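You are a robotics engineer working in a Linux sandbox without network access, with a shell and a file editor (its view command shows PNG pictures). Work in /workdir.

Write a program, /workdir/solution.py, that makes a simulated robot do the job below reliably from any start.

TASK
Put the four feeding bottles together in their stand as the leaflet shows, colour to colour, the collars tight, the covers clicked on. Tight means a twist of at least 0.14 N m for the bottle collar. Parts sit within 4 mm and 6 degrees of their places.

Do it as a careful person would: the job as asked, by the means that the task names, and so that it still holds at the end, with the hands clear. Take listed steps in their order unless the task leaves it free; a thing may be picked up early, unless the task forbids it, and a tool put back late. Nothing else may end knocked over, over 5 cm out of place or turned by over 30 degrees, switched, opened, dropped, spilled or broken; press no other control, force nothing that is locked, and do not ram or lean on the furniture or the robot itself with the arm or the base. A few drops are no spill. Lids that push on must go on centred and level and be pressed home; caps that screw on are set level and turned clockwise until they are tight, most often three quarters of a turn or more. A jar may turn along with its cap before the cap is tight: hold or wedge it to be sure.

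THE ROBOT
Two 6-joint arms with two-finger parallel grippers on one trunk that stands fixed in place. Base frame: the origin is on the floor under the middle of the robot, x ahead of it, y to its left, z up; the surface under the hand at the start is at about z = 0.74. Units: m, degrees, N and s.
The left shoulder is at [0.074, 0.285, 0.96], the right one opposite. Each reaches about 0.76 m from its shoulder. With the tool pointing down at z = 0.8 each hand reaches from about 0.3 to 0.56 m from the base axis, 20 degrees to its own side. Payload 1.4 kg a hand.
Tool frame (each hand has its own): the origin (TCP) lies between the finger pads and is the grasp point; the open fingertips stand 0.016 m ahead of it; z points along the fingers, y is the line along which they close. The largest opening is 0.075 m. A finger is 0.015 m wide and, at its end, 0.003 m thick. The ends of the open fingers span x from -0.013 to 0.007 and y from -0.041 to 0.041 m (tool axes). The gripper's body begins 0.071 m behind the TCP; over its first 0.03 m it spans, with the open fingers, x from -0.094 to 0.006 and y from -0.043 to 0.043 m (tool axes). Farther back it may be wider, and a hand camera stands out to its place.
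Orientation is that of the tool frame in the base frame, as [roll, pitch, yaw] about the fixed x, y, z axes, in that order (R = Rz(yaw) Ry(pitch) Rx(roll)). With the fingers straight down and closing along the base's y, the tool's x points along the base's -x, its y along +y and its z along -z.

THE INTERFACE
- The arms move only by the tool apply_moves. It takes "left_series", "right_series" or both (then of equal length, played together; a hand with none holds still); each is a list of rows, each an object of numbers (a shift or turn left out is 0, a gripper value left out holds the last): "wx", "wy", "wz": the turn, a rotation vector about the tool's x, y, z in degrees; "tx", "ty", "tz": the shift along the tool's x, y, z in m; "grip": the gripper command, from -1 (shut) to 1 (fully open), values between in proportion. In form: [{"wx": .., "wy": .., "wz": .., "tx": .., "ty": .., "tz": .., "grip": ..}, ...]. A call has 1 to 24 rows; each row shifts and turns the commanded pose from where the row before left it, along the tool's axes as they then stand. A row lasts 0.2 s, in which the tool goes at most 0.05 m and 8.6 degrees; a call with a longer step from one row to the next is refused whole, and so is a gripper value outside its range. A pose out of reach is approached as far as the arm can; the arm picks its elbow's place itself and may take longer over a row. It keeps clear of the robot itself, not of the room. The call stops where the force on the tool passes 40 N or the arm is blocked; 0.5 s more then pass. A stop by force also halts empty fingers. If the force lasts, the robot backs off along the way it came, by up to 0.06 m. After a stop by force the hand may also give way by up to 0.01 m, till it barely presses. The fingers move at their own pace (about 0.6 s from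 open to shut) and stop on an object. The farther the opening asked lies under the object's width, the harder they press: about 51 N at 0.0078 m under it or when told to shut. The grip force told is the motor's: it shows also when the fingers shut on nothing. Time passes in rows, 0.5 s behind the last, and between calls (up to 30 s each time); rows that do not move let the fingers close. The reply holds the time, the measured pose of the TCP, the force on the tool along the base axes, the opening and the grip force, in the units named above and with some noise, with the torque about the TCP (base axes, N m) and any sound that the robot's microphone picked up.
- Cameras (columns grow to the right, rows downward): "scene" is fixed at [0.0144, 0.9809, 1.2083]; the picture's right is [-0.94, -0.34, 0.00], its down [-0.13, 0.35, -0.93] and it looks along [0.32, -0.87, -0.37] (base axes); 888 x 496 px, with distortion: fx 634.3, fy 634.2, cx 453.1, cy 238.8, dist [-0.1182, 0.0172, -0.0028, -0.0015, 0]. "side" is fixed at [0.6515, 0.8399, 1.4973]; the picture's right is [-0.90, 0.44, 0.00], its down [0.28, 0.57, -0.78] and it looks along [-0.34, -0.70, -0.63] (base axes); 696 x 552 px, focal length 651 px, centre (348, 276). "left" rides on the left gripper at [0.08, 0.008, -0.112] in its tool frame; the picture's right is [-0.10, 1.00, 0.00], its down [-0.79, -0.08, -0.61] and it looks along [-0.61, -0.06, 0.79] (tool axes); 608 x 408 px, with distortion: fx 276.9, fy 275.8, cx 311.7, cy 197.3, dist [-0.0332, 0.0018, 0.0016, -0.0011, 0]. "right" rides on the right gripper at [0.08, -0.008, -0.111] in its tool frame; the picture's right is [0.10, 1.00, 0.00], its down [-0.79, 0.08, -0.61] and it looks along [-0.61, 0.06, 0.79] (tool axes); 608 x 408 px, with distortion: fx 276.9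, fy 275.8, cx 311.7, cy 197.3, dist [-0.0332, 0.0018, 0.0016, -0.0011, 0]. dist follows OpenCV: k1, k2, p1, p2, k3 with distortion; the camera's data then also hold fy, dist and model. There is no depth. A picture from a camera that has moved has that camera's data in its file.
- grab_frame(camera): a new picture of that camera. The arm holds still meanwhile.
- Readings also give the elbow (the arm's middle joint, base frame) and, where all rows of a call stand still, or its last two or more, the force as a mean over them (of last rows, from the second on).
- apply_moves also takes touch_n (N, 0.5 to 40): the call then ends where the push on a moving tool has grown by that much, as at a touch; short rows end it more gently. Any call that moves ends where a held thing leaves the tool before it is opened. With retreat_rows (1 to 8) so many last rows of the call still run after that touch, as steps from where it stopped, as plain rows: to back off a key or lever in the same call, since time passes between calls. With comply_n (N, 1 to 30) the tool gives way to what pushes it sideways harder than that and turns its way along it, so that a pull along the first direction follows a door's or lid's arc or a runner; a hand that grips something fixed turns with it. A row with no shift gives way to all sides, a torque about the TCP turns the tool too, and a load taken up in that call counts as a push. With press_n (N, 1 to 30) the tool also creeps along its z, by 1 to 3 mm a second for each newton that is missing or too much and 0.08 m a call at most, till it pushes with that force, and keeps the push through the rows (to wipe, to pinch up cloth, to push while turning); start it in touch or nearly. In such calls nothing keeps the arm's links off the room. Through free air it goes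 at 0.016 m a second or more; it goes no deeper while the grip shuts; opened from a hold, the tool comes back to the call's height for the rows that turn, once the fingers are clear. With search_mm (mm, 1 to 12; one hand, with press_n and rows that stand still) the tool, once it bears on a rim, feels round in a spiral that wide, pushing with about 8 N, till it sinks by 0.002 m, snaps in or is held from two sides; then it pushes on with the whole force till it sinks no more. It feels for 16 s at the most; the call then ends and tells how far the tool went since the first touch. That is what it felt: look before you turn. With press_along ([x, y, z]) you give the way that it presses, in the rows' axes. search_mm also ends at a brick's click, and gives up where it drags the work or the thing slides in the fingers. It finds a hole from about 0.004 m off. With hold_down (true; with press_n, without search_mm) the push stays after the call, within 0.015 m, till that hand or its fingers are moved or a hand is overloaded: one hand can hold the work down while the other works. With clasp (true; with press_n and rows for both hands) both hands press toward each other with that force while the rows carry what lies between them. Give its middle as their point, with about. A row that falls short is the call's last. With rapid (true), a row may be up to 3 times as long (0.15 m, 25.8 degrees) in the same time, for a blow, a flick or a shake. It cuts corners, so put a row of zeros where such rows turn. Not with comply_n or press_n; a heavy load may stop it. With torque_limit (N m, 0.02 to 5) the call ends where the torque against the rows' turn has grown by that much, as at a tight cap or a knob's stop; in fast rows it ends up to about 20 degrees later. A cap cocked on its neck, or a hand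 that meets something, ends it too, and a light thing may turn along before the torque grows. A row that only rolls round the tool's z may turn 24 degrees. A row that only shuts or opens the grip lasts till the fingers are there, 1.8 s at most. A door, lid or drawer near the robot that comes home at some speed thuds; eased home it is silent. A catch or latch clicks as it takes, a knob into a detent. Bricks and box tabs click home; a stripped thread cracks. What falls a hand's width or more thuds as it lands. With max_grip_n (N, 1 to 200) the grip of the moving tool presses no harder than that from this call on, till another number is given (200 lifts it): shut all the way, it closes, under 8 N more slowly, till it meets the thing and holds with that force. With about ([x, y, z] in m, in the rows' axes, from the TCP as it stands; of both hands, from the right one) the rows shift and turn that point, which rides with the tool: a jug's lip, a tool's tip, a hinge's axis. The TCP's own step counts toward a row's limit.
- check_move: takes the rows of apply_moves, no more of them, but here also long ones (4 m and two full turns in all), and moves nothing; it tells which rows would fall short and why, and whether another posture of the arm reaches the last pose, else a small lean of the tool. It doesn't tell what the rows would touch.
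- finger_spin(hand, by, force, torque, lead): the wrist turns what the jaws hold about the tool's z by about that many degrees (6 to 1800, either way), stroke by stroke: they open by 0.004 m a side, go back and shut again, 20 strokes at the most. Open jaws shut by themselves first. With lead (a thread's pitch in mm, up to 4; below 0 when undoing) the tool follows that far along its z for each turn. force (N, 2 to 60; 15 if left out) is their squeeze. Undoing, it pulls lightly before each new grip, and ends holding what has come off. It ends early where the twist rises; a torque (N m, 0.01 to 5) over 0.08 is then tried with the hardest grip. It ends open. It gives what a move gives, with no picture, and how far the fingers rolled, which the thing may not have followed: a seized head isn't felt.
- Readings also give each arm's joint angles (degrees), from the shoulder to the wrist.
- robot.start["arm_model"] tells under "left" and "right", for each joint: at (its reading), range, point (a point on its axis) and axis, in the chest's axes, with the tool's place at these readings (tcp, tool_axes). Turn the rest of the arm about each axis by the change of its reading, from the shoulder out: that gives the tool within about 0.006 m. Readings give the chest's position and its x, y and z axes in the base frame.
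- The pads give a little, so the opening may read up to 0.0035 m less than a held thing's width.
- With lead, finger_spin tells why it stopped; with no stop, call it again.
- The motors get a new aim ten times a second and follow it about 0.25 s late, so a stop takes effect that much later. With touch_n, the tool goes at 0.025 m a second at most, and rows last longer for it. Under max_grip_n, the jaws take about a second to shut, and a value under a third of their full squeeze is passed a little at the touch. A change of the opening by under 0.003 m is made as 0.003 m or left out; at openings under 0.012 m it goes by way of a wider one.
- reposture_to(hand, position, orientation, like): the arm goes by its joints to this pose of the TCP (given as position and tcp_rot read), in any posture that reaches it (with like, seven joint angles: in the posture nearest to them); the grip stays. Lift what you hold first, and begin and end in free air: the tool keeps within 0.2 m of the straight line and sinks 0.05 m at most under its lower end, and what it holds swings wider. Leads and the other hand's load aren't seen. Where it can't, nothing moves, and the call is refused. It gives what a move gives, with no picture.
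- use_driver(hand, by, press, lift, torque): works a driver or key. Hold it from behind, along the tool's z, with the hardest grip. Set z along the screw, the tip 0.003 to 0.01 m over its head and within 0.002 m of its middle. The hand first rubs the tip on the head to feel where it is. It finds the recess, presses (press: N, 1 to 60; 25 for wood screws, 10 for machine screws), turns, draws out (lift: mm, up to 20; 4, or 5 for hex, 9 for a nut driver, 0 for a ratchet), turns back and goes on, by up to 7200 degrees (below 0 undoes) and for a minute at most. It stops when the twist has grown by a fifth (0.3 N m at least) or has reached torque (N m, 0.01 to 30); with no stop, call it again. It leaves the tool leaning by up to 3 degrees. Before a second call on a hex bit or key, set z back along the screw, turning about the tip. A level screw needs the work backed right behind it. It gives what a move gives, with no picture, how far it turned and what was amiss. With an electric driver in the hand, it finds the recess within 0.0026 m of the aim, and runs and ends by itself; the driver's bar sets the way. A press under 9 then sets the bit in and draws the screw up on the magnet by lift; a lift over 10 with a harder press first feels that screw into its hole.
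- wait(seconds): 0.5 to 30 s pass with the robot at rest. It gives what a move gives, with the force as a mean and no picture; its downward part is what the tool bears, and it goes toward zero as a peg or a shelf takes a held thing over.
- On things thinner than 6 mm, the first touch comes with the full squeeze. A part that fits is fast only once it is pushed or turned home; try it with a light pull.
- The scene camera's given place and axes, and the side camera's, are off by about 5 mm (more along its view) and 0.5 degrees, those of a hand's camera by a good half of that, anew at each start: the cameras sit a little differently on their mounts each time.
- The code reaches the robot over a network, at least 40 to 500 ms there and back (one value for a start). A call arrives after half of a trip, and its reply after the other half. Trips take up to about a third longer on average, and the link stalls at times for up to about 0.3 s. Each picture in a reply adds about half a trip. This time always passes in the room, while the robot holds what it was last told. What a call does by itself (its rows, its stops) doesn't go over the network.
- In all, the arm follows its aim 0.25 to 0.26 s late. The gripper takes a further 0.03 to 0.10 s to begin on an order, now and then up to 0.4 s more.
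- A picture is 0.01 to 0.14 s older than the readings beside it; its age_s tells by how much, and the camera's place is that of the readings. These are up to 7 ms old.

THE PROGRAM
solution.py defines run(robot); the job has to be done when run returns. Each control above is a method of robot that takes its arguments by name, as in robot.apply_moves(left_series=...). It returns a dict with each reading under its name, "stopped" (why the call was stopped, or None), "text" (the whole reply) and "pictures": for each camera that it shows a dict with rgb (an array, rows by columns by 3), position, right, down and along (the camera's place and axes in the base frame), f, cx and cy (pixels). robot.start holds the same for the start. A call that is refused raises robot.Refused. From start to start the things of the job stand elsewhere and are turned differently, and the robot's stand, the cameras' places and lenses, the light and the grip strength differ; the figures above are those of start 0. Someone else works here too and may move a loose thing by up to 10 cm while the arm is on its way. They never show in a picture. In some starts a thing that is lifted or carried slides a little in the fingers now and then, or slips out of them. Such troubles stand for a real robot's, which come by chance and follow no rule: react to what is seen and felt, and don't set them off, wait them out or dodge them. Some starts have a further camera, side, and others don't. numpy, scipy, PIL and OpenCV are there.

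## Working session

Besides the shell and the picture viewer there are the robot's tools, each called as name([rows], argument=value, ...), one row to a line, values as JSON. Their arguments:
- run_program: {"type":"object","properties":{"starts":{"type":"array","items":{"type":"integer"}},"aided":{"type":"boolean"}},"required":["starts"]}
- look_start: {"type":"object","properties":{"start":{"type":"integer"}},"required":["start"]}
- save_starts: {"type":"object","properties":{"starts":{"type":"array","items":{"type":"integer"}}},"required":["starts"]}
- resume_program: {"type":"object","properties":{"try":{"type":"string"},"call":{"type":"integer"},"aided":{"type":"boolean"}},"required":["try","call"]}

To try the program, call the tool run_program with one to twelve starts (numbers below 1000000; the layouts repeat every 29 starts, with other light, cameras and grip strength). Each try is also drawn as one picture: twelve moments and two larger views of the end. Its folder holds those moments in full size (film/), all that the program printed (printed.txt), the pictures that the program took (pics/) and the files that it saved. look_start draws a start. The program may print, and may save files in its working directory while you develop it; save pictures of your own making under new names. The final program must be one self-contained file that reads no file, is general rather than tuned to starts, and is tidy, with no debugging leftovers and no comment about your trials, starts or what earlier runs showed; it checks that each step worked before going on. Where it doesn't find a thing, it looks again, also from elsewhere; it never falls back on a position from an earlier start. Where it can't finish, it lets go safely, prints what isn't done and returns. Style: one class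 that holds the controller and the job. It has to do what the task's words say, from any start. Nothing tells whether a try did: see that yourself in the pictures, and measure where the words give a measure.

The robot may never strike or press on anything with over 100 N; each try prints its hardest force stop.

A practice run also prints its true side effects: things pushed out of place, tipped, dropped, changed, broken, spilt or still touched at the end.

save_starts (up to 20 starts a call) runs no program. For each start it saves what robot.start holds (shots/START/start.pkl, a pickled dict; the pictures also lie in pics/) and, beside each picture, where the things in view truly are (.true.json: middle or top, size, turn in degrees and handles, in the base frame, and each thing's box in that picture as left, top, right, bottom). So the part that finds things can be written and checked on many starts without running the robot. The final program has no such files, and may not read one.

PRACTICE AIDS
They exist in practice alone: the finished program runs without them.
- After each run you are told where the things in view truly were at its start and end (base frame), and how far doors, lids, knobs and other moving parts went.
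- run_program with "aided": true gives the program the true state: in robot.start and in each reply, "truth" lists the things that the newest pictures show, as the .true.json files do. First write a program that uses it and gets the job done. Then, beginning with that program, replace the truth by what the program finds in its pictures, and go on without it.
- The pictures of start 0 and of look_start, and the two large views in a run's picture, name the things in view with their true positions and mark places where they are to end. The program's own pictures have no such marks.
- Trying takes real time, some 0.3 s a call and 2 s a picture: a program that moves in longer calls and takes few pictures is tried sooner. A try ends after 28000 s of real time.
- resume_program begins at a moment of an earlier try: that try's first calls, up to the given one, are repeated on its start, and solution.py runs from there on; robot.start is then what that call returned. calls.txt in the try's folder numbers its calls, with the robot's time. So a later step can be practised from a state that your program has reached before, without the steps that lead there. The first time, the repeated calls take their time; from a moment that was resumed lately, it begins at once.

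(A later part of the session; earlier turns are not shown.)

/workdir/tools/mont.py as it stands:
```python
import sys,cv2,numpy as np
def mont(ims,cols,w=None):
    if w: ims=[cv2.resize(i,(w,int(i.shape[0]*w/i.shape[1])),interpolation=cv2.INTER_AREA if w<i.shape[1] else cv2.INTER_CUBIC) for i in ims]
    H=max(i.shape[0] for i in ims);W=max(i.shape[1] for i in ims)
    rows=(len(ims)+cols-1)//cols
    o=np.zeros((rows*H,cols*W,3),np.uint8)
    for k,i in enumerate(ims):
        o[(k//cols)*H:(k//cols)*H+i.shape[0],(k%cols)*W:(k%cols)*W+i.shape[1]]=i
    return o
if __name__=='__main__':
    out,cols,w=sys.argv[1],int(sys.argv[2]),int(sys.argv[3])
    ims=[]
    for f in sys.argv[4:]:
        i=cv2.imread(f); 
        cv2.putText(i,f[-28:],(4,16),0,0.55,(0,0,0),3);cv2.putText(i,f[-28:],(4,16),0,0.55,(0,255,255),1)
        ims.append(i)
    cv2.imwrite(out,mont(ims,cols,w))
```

View /workdir/v/a.png

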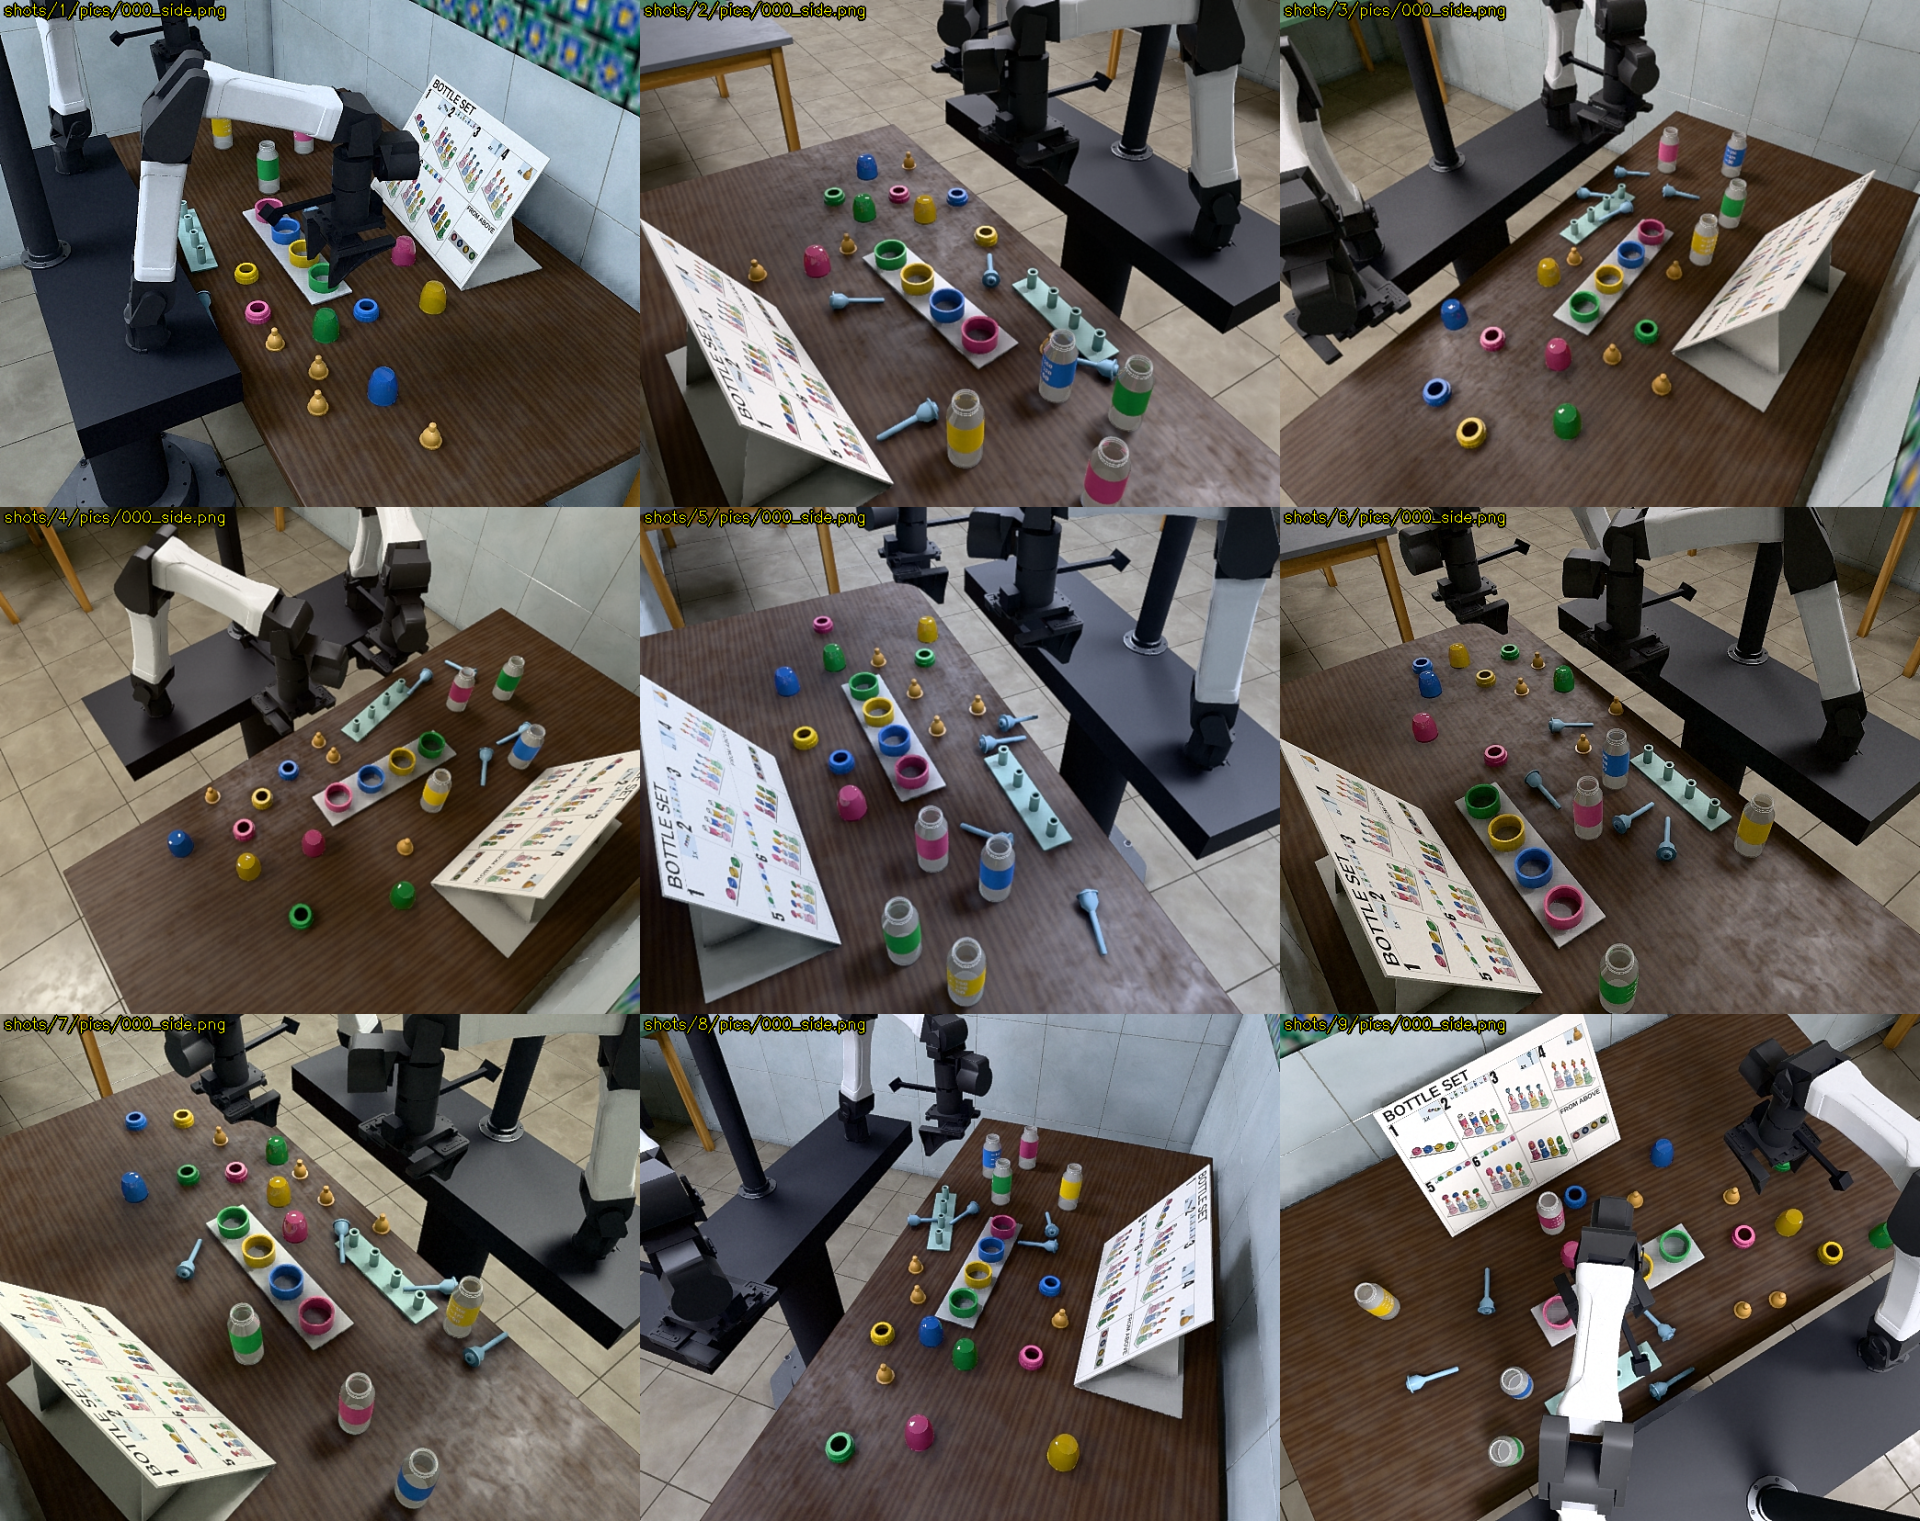

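View /workdir/v/b.png

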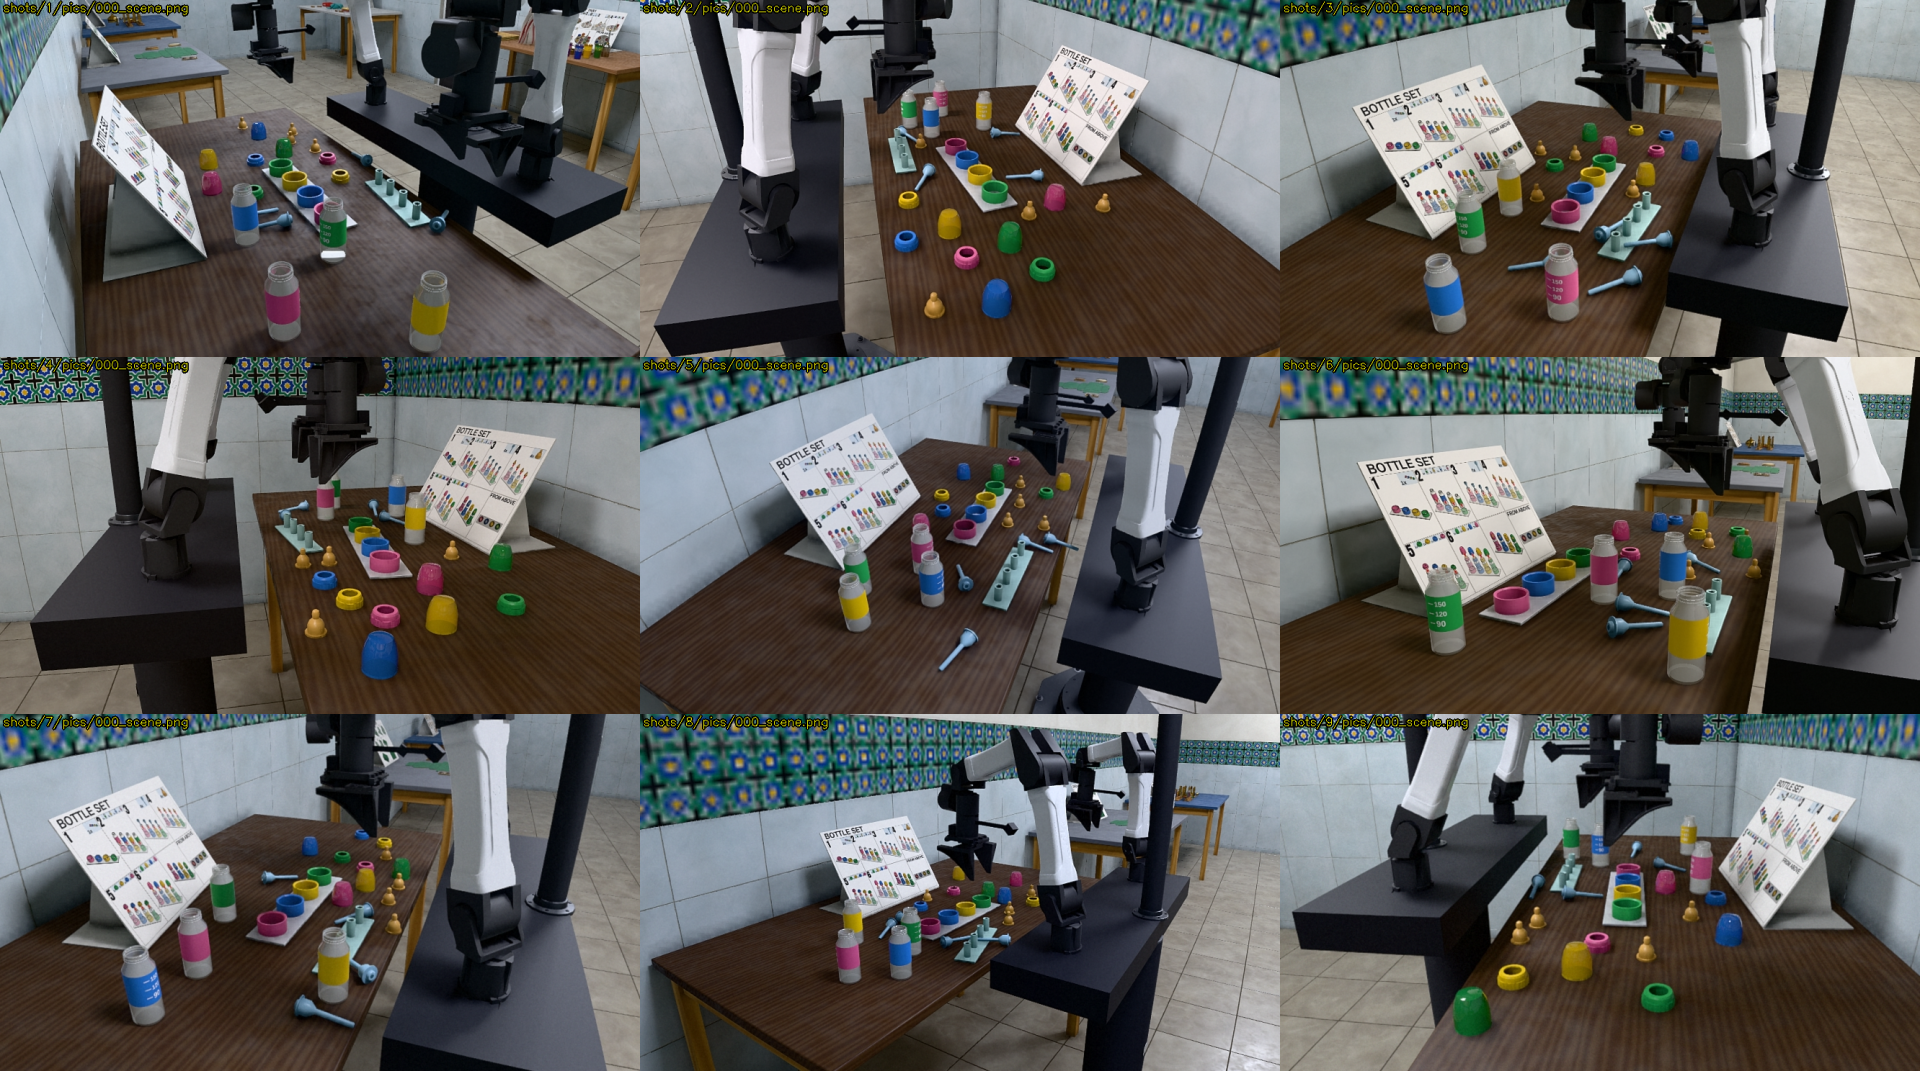

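```bash
cd /workdir; python3 tools/mont.py v/a.png 3 640 shots/{10..18}/pics/000_side.png
python3 tools/mont.py v/b.png 3 640 shots/{19..28}/pics/000_side.png
python3 - <<'E'
import json,glob,pickle,numpy as np,collections
A=collections.defaultdict(list)
for s in range(29):
    T={}
    for f in glob.glob(f'shots/{s}/pics/*.true.json'):
        for t in json.load(open(f))['things']:
            T[(t['name'],tuple(t['centre']))]=t
    print(s,dict(collections.Counter(k[0] for k in T)), [(t['centre'],t['yaw']) for t in T.values() if t['name']=='bottle stand'])
    for t in T.values(): A[t['name']].append(t['centre']+[t['tilt'],s]+t['size']+[t['yaw']])
for n,a in A.items():
    a=np.array(a);print(n,len(a));print('  min',a.min(0));print('  max',a.max(0))
np.set_printoptions(suppress=True,linewidth=200)
print(np.array(A['vent tube'])[:,[0,1,2,3,4,8]])
E
```

```text
0 {'bottle stand': 1, 'feeding bottle': 4, 'vent tube': 4, 'latex teat': 4, 'bottle collar': 2, 'teat cover': 1} [([0.485, 0.007, 0.758], 92.0)]
1 {'bottle stand': 1, 'feeding bottle': 4, 'vent tube': 4, 'latex teat': 4, 'bottle collar': 2, 'teat cover': 1} [([0.426, -0.05, 0.758], -90.0)]
2 {'bottle stand': 1, 'feeding bottle': 4, 'vent tube': 4, 'latex teat': 4, 'bottle collar': 2, 'teat cover': 1} [([0.488, 0.067, 0.758], -83.0)]
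3 {'bottle stand': 1, 'feeding bottle': 4, 'vent tube': 4, 'latex teat': 4, 'bottle collar': 2, 'teat cover': 1} [([0.44, 0.038, 0.758], -88.0)]
4 {'bottle stand': 1, 'feeding bottle': 4, 'vent tube': 4, 'latex teat': 4, 'bottle collar': 2, 'teat cover': 1} [([0.475, 0.048, 0.758], 85.0)]
5 {'bottle stand': 1, 'feeding bottle': 4, 'vent tube': 4, 'latex teat': 4, 'bottle collar': 2, 'teat cover': 1} [([0.488, -0.082, 0.758], -89.0)]
6 {'bottle stand': 1, 'feeding bottle': 4, 'vent tube': 4, 'latex teat': 4, 'bottle collar': 2, 'teat cover': 1} [([0.591, 0.083, 0.758], -91.0)]
7 {'bottle stand': 1, 'feeding bottle': 4, 'vent tube': 4, 'latex teat': 4, 'bottle collar': 2, 'teat cover': 1} [([0.476, -0.05, 0.758], -90.0)]
8 {'bottle stand': 1, 'feeding bottle': 4, 'vent tube': 4, 'latex teat': 4, 'bottle collar': 2, 'teat cover': 1} [([0.516, 0.044, 0.758], -91.0)]
9 {'bottle stand': 1, 'feeding bottle': 4, 'vent tube': 4, 'latex teat': 4, 'bottle collar': 2, 'teat cover': 1} [([0.426, 0.0, 0.758], -90.0)]
10 {'bottle stand': 1, 'feeding bottle': 4, 'vent tube': 4, 'latex teat': 4, 'bottle collar': 2, 'teat cover': 1} [([0.41, 0.166, 0.758], -88.0)]
11 {'bottle stand': 1, 'feeding bottle': 4, 'vent tube': 4, 'latex teat': 4, 'bottle collar': 2, 'teat cover': 1} [([0.465, -0.042, 0.758], -90.0)]
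12 {'bottle stand': 1, 'feeding bottle': 4, 'vent tube': 4, 'latex teat': 4, 'bottle collar': 2, 'teat cover': 1} [([0.548, 0.015, 0.758], 88.0)]
13 {'bottle stand': 1, 'feeding bottle': 4, 'vent tube': 4, 'latex teat': 4, 'bottle collar': 2, 'teat cover': 1} [([0.397, 0.131, 0.758], -92.0)]
14 {'bottle stand': 1, 'feeding bottle': 4, 'vent tube': 4, 'latex teat': 4, 'bottle collar': 2, 'teat cover': 1} [([0.417, 0.118, 0.758], -79.0)]
15 {'bottle stand': 1, 'feeding bottle': 4, 'vent tube': 4, 'latex teat': 4, 'bottle collar': 2, 'teat cover': 1} [([0.418, 0.112, 0.758], -94.0)]
16 {'bottle stand': 1, 'feeding bottle': 4, 'vent tube': 4, 'latex teat': 4, 'bottle collar': 2, 'teat cover': 1} [([0.462, -0.029, 0.758], -92.0)]
17 {'bottle stand': 1, 'feeding bottle': 4, 'vent tube': 4, 'latex teat': 4, 'bottle collar': 2, 'teat cover': 1} [([0.476, 0.0, 0.758], -90.0)]
18 {'bottle stand': 1, 'feeding bottle': 4, 'vent tube': 4, 'latex teat': 4, 'bottle collar': 2, 'teat cover': 1} [([0.463, 0.075, 0.758], -94.0)]
19 {'bottle stand': 1, 'feeding bottle': 4, 'vent tube': 4, 'latex teat': 4, 'bottle collar': 2, 'teat cover': 1} [([0.429, 0.101, 0.758], -86.0)]
20 {'bottle stand': 1, 'feeding bottle': 4, 'vent tube': 4, 'latex teat': 4, 'bottle collar': 2, 'teat cover': 1} [([0.436, 0.106, 0.758], -90.0)]
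21 {'bottle stand': 1, 'feeding bottle': 4, 'vent tube': 4, 'latex teat': 4, 'bottle collar': 2, 'teat cover': 1} [([0.478, 0.128, 0.758], -91.0)]
22 {'bottle stand': 1, 'feeding bottle': 4, 'vent tube': 4, 'latex teat': 4, 'bottle collar': 2, 'teat cover': 1} [([0.44, 0.033, 0.758], -90.0)]
23 {'bottle stand': 1, 'feeding bottle': 4, 'vent tube': 4, 'latex teat': 4, 'bottle collar': 2, 'teat cover': 1} [([0.477, 0.151, 0.758], -90.0)]
24 {'bottle stand': 1, 'feeding bottle': 4, 'vent tube': 4, 'latex teat': 4, 'bottle collar': 2, 'teat cover': 1} [([0.452, 0.109, 0.758], -91.0)]
25 {'bottle stand': 1, 'feeding bottle': 4, 'vent tube': 4, 'latex teat': 4, 'bottle collar': 2, 'teat cover': 1} [([0.426, 0.0, 0.758], -90.0)]
26 {'bottle stand': 1, 'feeding bottle': 4, 'vent tube': 4, 'latex teat': 4, 'bottle collar': 2, 'teat cover': 1} [([0.477, -0.053, 0.758], 122.0)]
27 {'bottle stand': 1, 'feeding bottle': 4, 'vent tube': 4, 'latex teat': 4, 'bottle collar': 2, 'teat cover': 1} [([0.429, 0.05, 0.758], -89.0)]
28 {'bottle stand': 1, 'feeding bottle': 4, 'vent tube': 4, 'latex teat': 4, 'bottle collar': 2, 'teat cover': 1} [([0.426, 0.15, 0.758], -90.0)]
bottle stand 29
  min [ 3.97e-01 -8.20e-02  7.58e-01  0.00e+00  0.00e+00  3.60e-01  8.80e-02
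  3.60e-02 -9.40e+01]
  max [5.91e-01 1.66e-01 7.58e-01 0.00e+00 2.80e+01 3.60e-01 8.80e-02 3.60e-02
 1.22e+02]
feeding bottle 116
  min [ 2.32e-01  2.40e-02  8.02e-01  0.00e+00  0.00e+00  5.00e-02  5.00e-02
  1.24e-01 -1.80e+02]
  max [7.19e-01 6.39e-01 8.02e-01 0.00e+00 2.80e+01 5.00e-02 5.00e-02 1.24e-01
 1.79e+02]
vent tube 116
  min [ 1.94e-01 -1.72e-01  7.45e-01  7.00e+01  0.00e+00  3.40e-02  3.40e-02
  9.80e-02 -1.76e+02]
  max [6.58e-01 5.71e-01 7.59e-01 8.90e+01 2.80e+01 3.40e-02 3.40e-02 9.80e-02
 1.80e+02]
latex teat 116
  min [ 2.06e-01 -5.95e-01  7.60e-01  0.00e+00  0.00e+00  3.40e-02  3.30e-02
  4.00e-02 -1.80e+02]
  max [7.42e-01 2.78e-01 7.60e-01 0.00e+00 2.80e+01 3.40e-02 3.30e-02 4.00e-02
 1.79e+02]
bottle collar 58
  min [ 2.25e-01 -6.04e-01  7.50e-01  0.00e+00  0.00e+00  4.80e-02  4.80e-02
  2.10e-02 -1.60e+02]
  max [6.85e-01 9.60e-02 7.50e-01 0.00e+00 2.80e+01 4.80e-02 4.80e-02 2.10e-02
 1.79e+02]
teat cover 29
  min [ 2.81e-01 -5.56e-01  7.65e-01  0.00e+00  0.00e+00  4.90e-02  4.90e-02
  5.10e-02 -1.72e+02]
  max [6.80e-01 1.16e-01 7.65e-01 0.00e+00 2.80e+01 4.90e-02 4.90e-02 5.10e-02
 1.72e+02]
[[   0.35     0.144    0.751   82.       0.     105.   ]
 [   0.261    0.285    0.755   87.       0.     -76.   ]
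 [   0.315    0.022    0.751   82.       0.     -99.   ]
 [   0.218    0.085    0.751   82.       0.    -172.   ]
 [   0.211    0.203    0.75    81.       1.     123.   ]
 [   0.556   -0.009    0.751   82.       1.      95.   ]
 [   0.551    0.047    0.751   82.       1.    -105.   ]
 [   0.195   -0.168    0.751   82.       1.     176.   ]
 [   0.357    0.058    0.751   82.       2.     148.   ]
 [   0.357    0.338    0.751   82.       2.    -147.   ]
 [   0.658    0.284    0.751   82.       2.     -93.   ]
 [   0.613    0.006    0.751   82.       2.      68.   ]
 [   0.421    0.355    0.751   82.       3.     -65.   ]
 [   0.326    0.187    0.755   87.       3.     -34.   ]
 [   0.267    0.356    0.751   82.       3.     -49.   ]
 [   0.244    0.217    0.755   87.       3.     -61.   ]
 [   0.314    0.308    0.755   87.       4.    -169.   ]
 [   0.584    0.373    0.751   82.       4.     168.   ]
 [   0.342    0.44     0.751   82.       4.      96.   ]
 [   0.602    0.244    0.751   82.       4.    -141.   ]
 [   0.344    0.439    0.751   82.       5.     -16.   ]
 [   0.232   -0.004    0.745   74.       5.      94.   ]
 [   0.423    0.228    0.751   82.       5.    -145.   ]
 [   0.294    0.041    0.751   82.       5.      85.   ]
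 [   0.37     0.208    0.751   82.       6.     135.   ]
 [   0.383    0.136    0.751   82.       6.      96.   ]
 [   0.331   -0.142    0.751   82.       6.      63.   ]
 [   0.483   -0.014    0.751   82.       6.       2.   ]
 [   0.278    0.157    0.755   87.       7.    -125.   ]
 [   0.338   -0.024    0.754   86.       7.     -37.   ]
 [   0.282    0.302    0.751   82.       7.      90.   ]
 [   0.584   -0.167    0.751   82.       7.     134.   ]
 [   0.411    0.199    0.755   87.       8.     -26.   ]
 [   0.619    0.158    0.751   82.       8.      91.   ]
 [   0.329    0.146    0.755   87.       8.     -65.   ]
 [   0.628    0.251    0.751   82.       8.      20.   ]
 [   0.449    0.403    0.751   82.       9.     169.   ]
 [   0.206    0.014    0.751   82.       9.     180.   ]
 [   0.548    0.235    0.751   82.       9.    -117.   ]
 [   0.325   -0.019    0.751   82.       9.     -79.   ]
 [   0.264    0.24     0.755   87.      10.      31.   ]
 [   0.333    0.11     0.755   87.      10.     -88.   ]
 [   0.342   -0.015    0.751   82.      10.    -103.   ]
 [   0.205   -0.069    0.751   82.      10.      18.   ]
 [   0.376    0.057    0.759   82.      11.       8.   ]
 [   0.599    0.083    0.751   82.      11.     -88.   ]
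 [   0.547   -0.034    0.751   82.      11.      49.   ]
 [   0.605    0.021    0.751   82.      11.     -71.   ]
 [   0.284    0.319    0.751   82.      12.    -123.   ]
 [   0.422    0.202    0.751   82.      12.       3.   ]
 [   0.395    0.054    0.751   82.      12.     112.   ]
 [   0.219   -0.172    0.751   82.      12.     176.   ]
 [   0.578    0.328    0.751   82.      13.    -151.   ]
 [   0.512    0.319    0.751   82.      13.    -144.   ]
 [   0.342    0.19     0.751   82.      13.    -176.   ]
 [   0.577    0.086    0.751   82.      13.    -101.   ]
 [   0.213    0.44     0.75    83.      14.     113.   ]
 [   0.251    0.511    0.751   82.      14.    -174.   ]
 [   0.391    0.403    0.751   82.      14.     -59.   ]
 [   0.572    0.247    0.751   82.      14.      10.   ]
 [   0.22     0.113    0.751   82.      15.    -165.   ]
 [   0.316    0.063    0.751   82.      15.     103.   ]
 [   0.214    0.328    0.754   75.      15.     107.   ]
 [   0.533    0.161    0.751   82.      15.      68.   ]
 [   0.325    0.051    0.755   87.      16.     105.   ]
 [   0.324    0.422    0.751   82.      16.      82.   ]
 [   0.219    0.234    0.75    83.      16.      60.   ]
 [   0.562    0.035    0.751   82.      16.     163.   ]
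 [   0.412    0.376    0.751   82.      17.     163.   ]
 [   0.615    0.006    0.751   82.      17.     -73.   ]
 [   0.576    0.236    0.751   82.      17.    -136.   ]
 [   0.382    0.049    0.755   76.      17.     -97.   ]
 [   0.638    0.249    0.751   82.      18.    -138.   ]
 [   0.543    0.14     0.751   82.      18.      34.   ]
 [   0.57     0.183    0.751   82.      18.     160.   ]
 [   0.277    0.079    0.751   82.      18.      87.   ]
 [   0.475    0.571    0.751   82.      19.       9.   ]
 [   0.26     0.405    0.751   82.      19.     151.   ]
 [   0.53     0.262    0.751   82.      19.       8.   ]
 [   0.345    0.162    0.751   82.      19.      37.   ]
 [   0.344    0.527    0.751   82.      20.     162.   ]
 [   0.511    0.21     0.755   87.      20.      93.   ]
 [   0.259    0.432    0.751   82.      20.     120.   ]
 [   0.52     0.264    0.751   82.      20.    -176.   ]
 [   0.607    0.291    0.751   82.      21.     -42.   ]
 [   0.317    0.51     0.751   82.      21.    -115.   ]
 [   0.264    0.294    0.753   89.      21.     -71.   ]
 [   0.305    0.206    0.755   87.      21.      81.   ]
 [   0.32     0.506    0.751   82.      22.     -10.   ]
 [   0.357    0.097    0.751   82.      22.     142.   ]
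 [   0.194    0.272    0.751   70.      22.      82.   ]
 [   0.367   -0.026    0.755   87.      22.     -92.   ]
 [   0.34     0.415    0.751   82.      23.     103.   ]
 [   0.457    0.467    0.751   82.      23.    -166.   ]
 [   0.288    0.129    0.751   82.      23.      80.   ]
 [   0.374    0.178    0.754   86.      23.     112.   ]
 [   0.261    0.189    0.751   82.      24.    -157.   ]
 [   0.371    0.279    0.751   82.      24.    -123.   ]
 [   0.382    0.047    0.755   87.      24.    -110.   ]
 [   0.315    0.373    0.755   87.      24.    -167.   ]
 [   0.575    0.14     0.751   82.      25.      86.   ]
 [   0.315    0.212    0.751   82.      25.     175.   ]
 [   0.3      0.131    0.751   82.      25.      12.   ]
 [   0.274    0.196    0.755   77.      25.      -9.   ]
 [   0.259    0.366    0.751   82.      26.     108.   ]
 [   0.428    0.446    0.751   82.      26.     139.   ]
 [   0.196    0.018    0.749   79.      26.      -2.   ]
 [   0.204    0.096    0.751   82.      26.     -14.   ]
 [   0.265    0.247    0.755   87.      27.      81.   ]
 [   0.34     0.449    0.751   82.      27.      47.   ]
 [   0.331   -0.039    0.751   82.      27.      18.   ]
 [   0.541    0.072    0.751   82.      27.     -26.   ]
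 [   0.363    0.415    0.751   82.      28.     161.   ]
 [   0.491    0.398    0.751   82.      28.      40.   ]
 [   0.22     0.22     0.755   87.      28.     -19.   ]
 [   0.322    0.142    0.751   82.      28.    -139.   ]]
```

View /workdir/v/a.png

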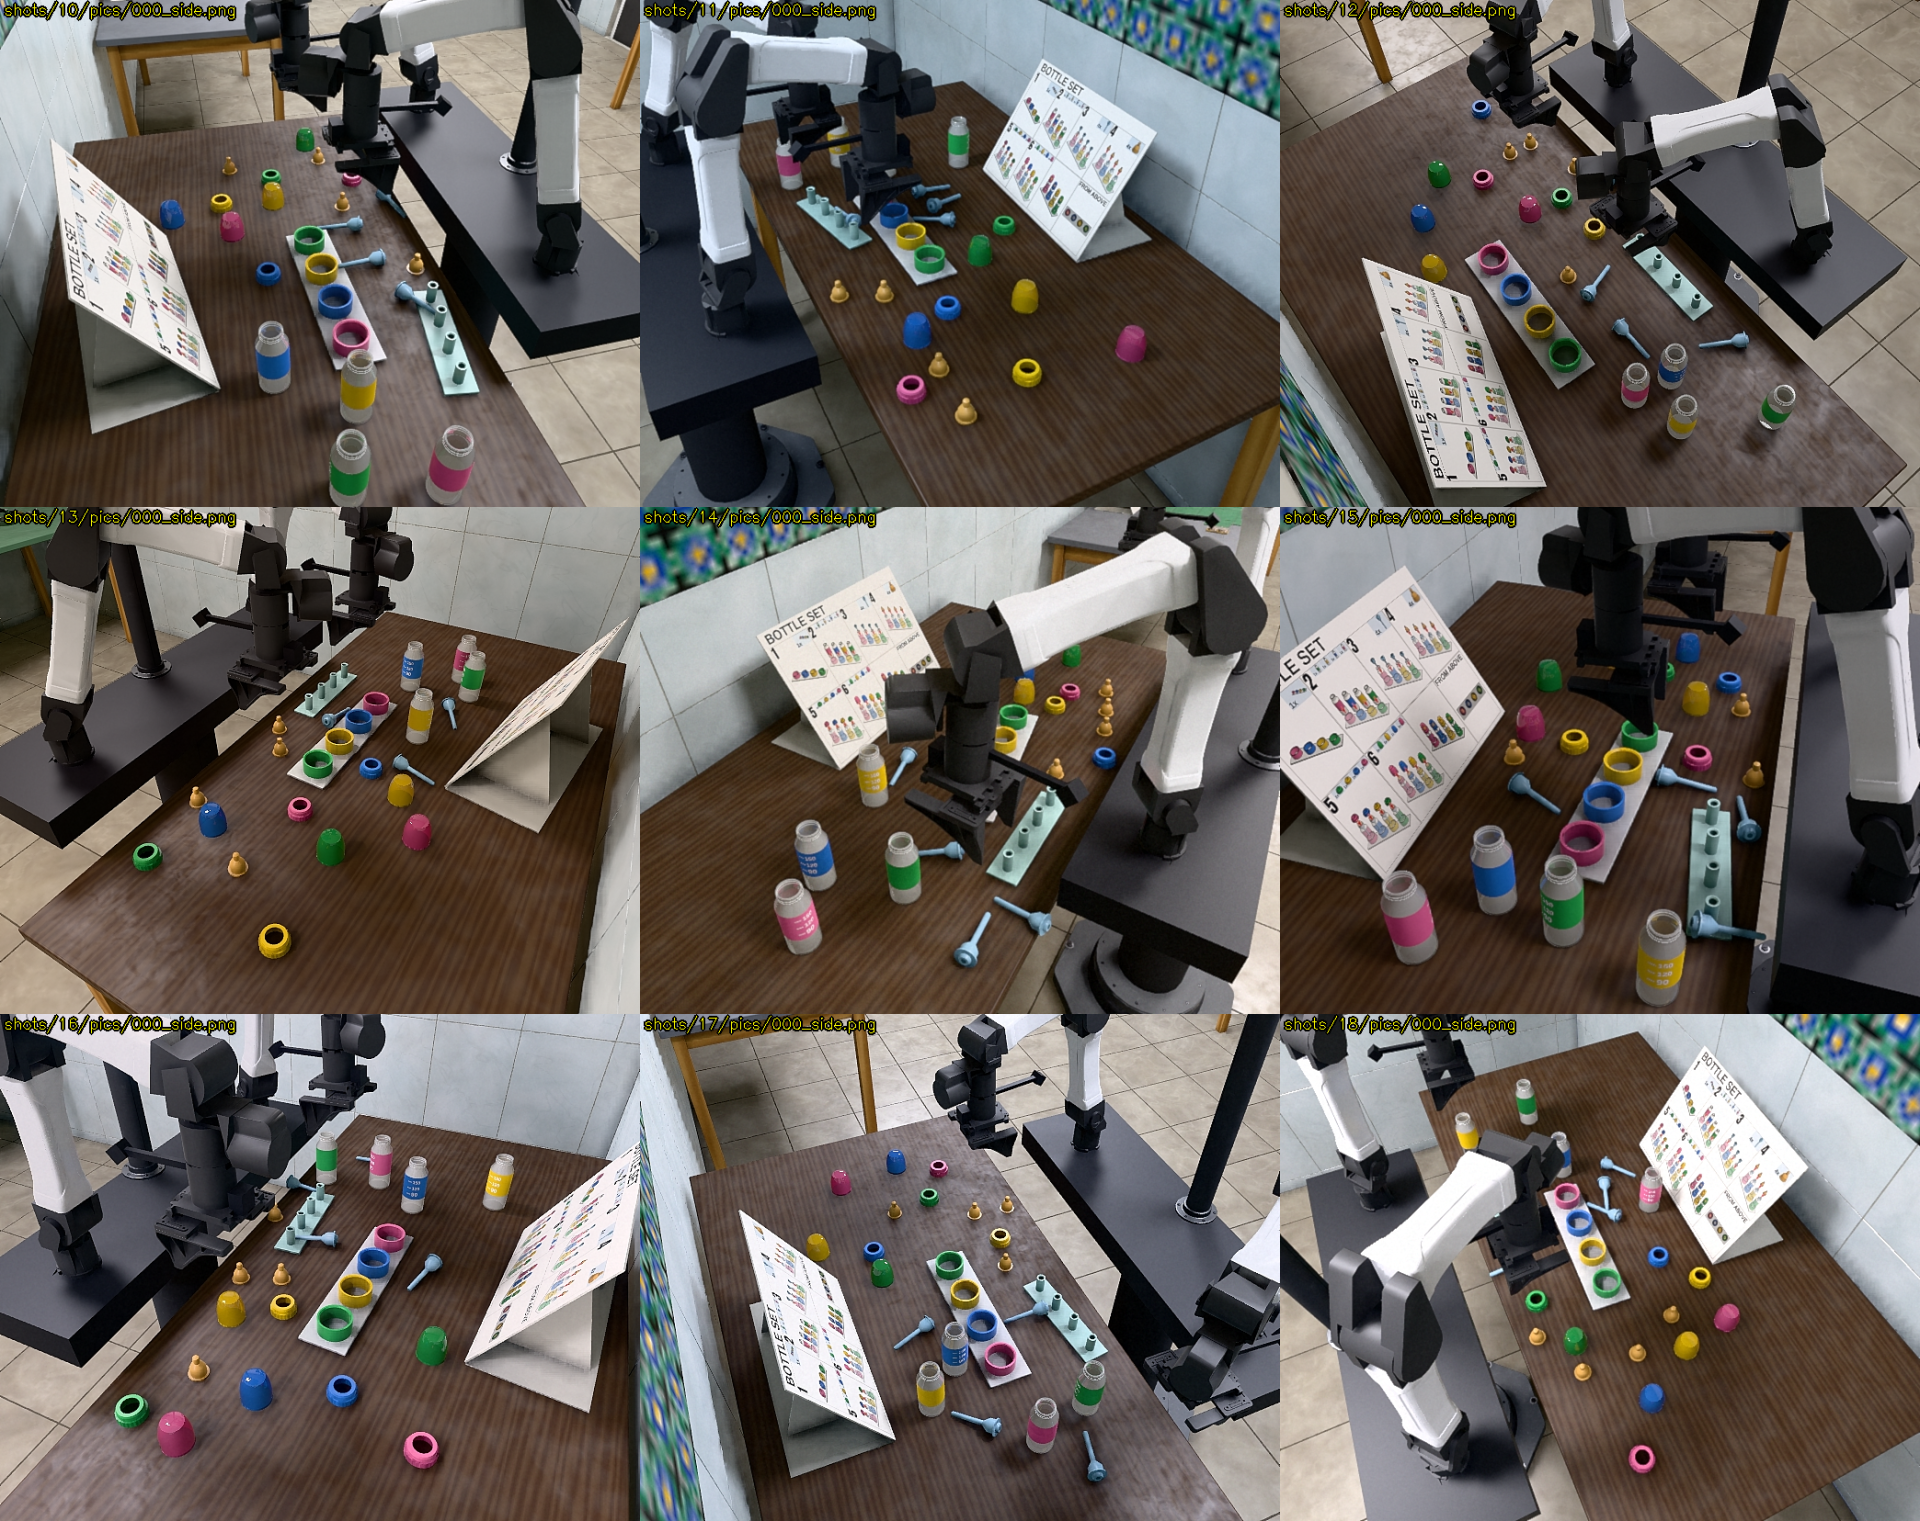

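View /workdir/v/b.png

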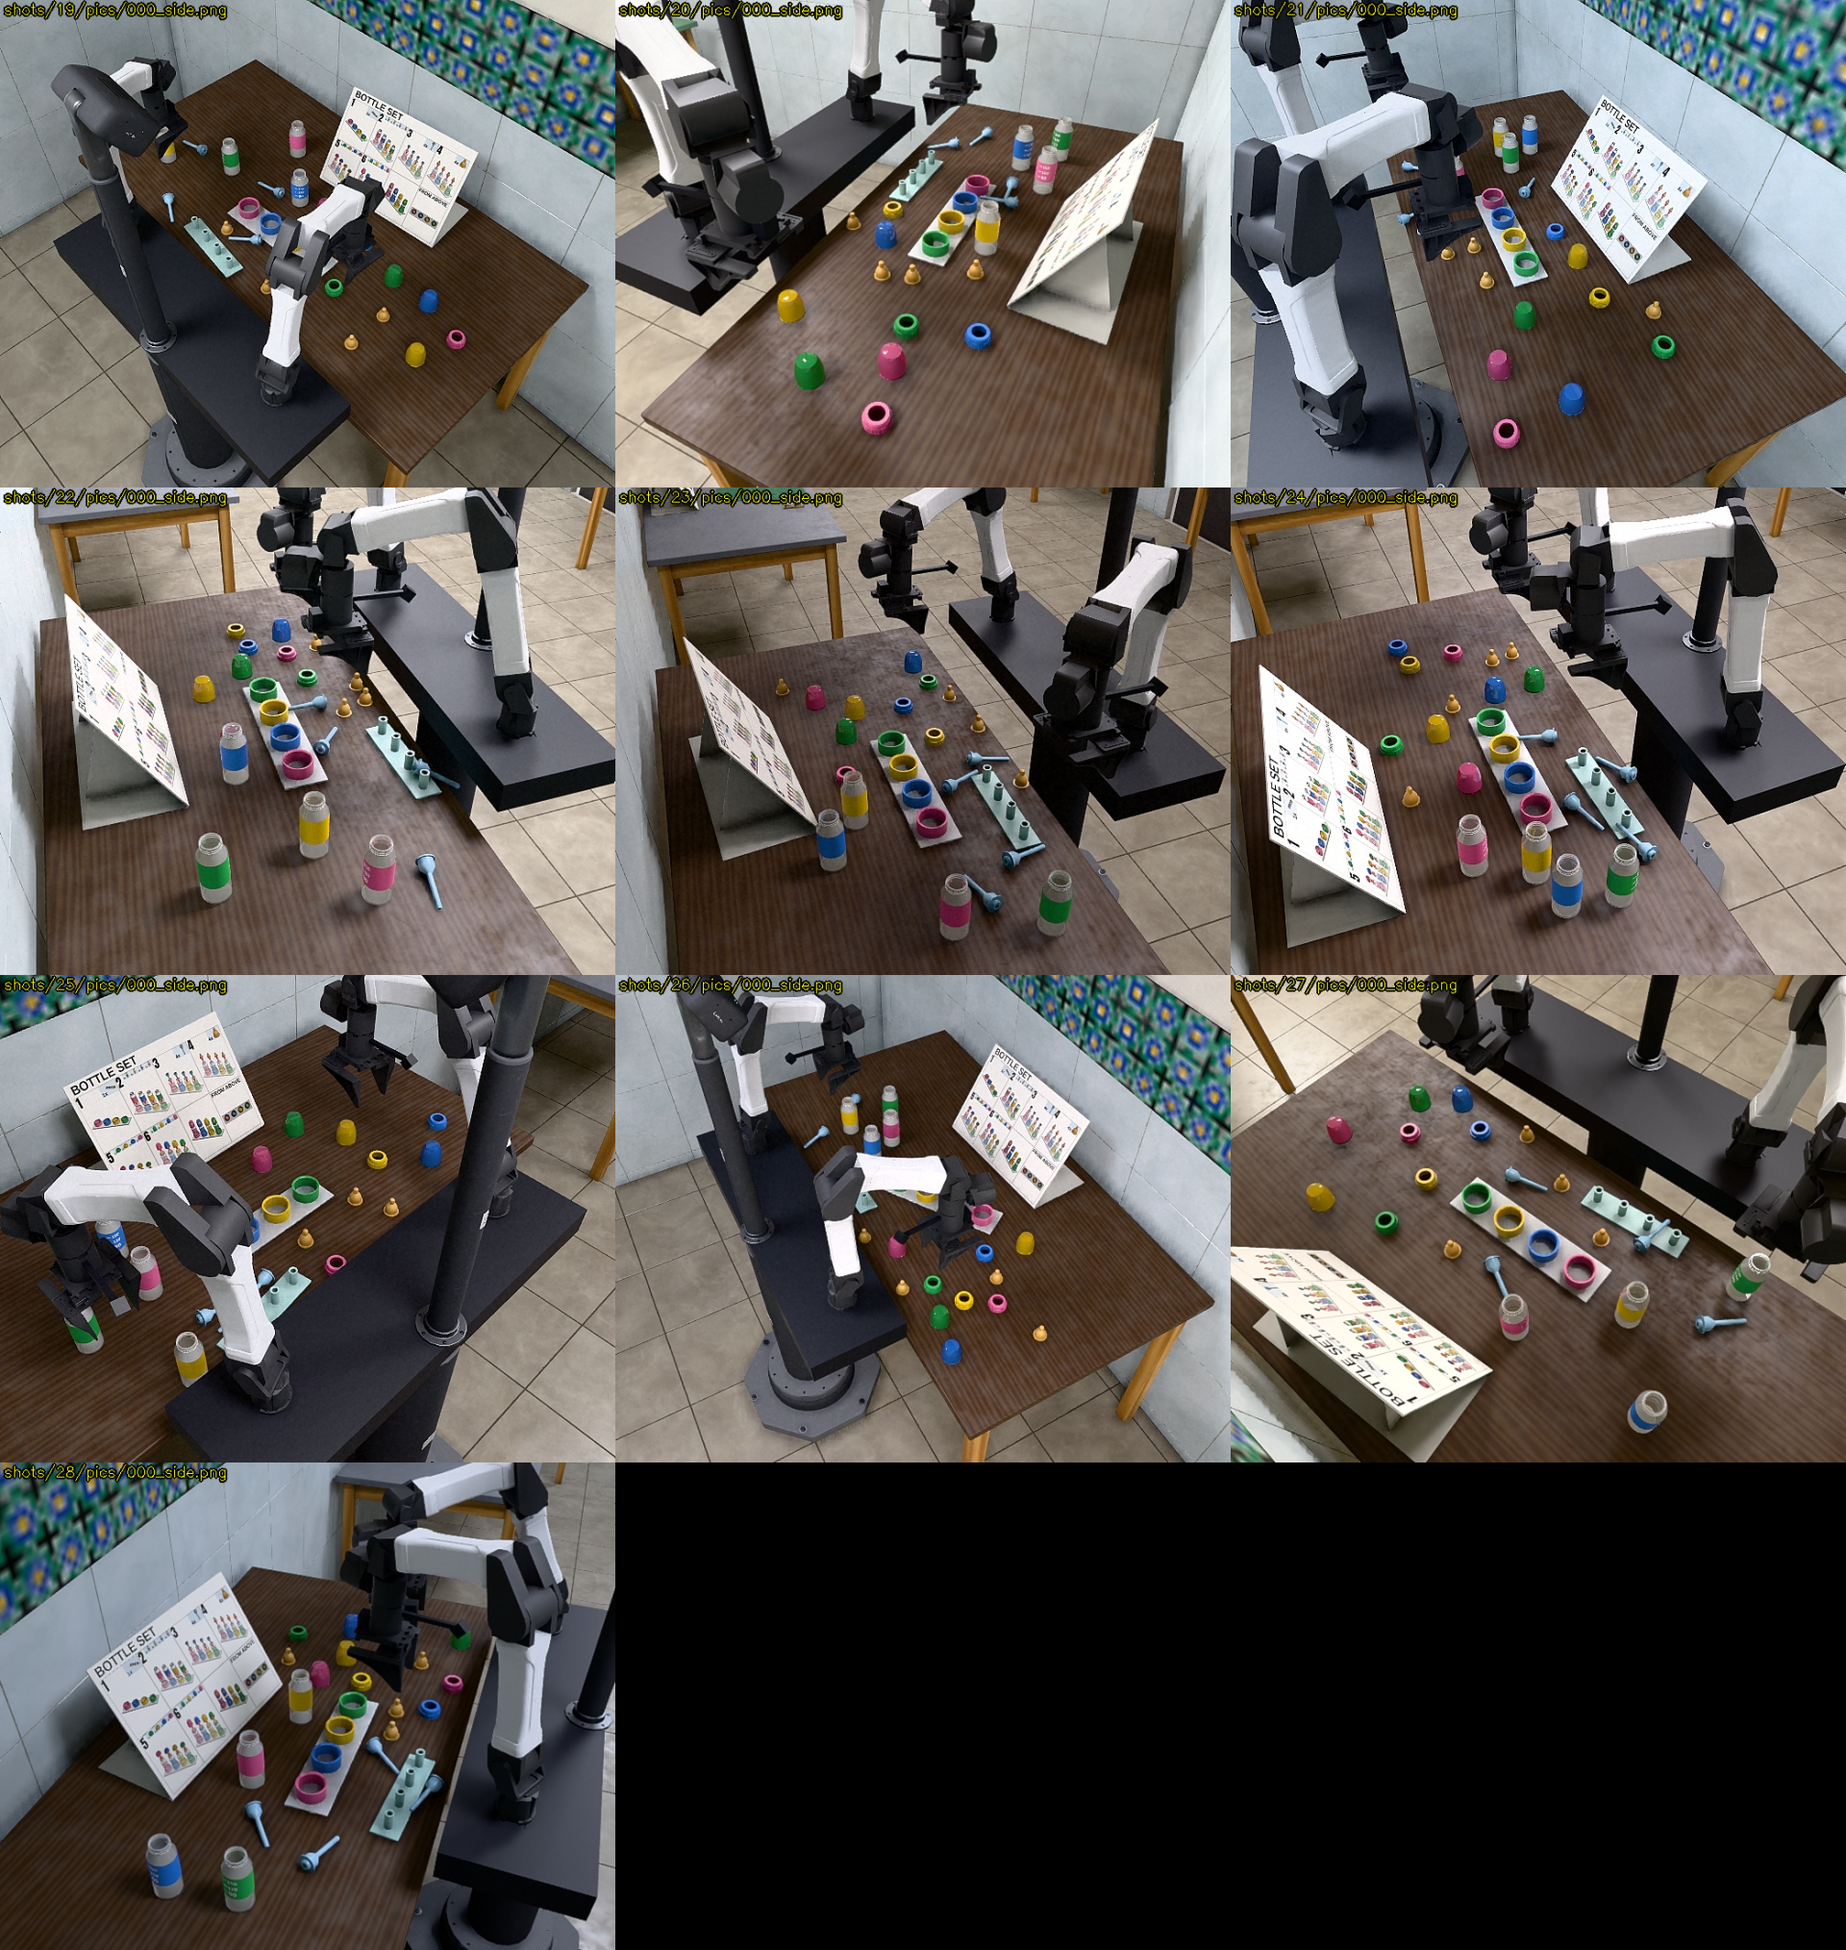

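```bash
cd /workdir; cat > solution.py <<'E'
import time, numpy as np, os
def show(tag,r,t0):
    print('==',tag,'real %.2f'%(time.time()-t0),'pics',list(r.get('pictures',{}).keys()) if r.get('pictures') else None)
    print({k:v for k,v in r.items() if k not in('pictures','text','truth','arm_model') and not k.startswith('left') and not k.startswith('chest')})
def run(robot):
    print(os.getcwd(), os.listdir('.'), os.cpu_count(), [a for a in dir(robot) if not a.startswith('_')])
    t=time.time(); r=robot.apply_moves(right_series=[{'tz':0.0}]*2); show('still',r,t); print(r['text']); print(r.keys()); print(r.get('truth'))
    t=time.time(); r=robot.apply_moves(right_series=[{'tz':0.02}]*3); show('down 6',r,t)
    t=time.time(); r=robot.apply_moves(right_series=[{'tz':0.0}]*2); show('still',r,t)
    for i in range(5):
        t=time.time(); r=robot.apply_moves(right_series=[{'tx':0.001}]); show('x 1mm',r,t)
    for i in range(5):
        t=time.time(); r=robot.apply_moves(right_series=[{'tx':-0.001}]); show('x -1mm',r,t)
    t=time.time(); r=robot.grab_frame(camera='right'); show('grab',r,t); print(r['text']);print(r.get('truth'))
    t=time.time(); r=robot.check_move(right_series=[{'tx':-0.3}]); show('check',r,t); print(r['text'])
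    t=time.time(); r=robot.apply_moves(right_series=[{'wy':-8}]*6); show('pitch',r,t)
    t=time.time(); r=robot.apply_moves(right_series=[{'grip':-1}]); show('shut',r,t)
    t=time.time(); r=robot.grab_frame(camera='right'); show('grab',r,t)
    t=time.time(); r=robot.grab_frame(camera='side'); show('grab',r,t)
    t=time.time(); r=robot.wait(seconds=1); show('wait',r,t)
E
```

```text
(no output)
```

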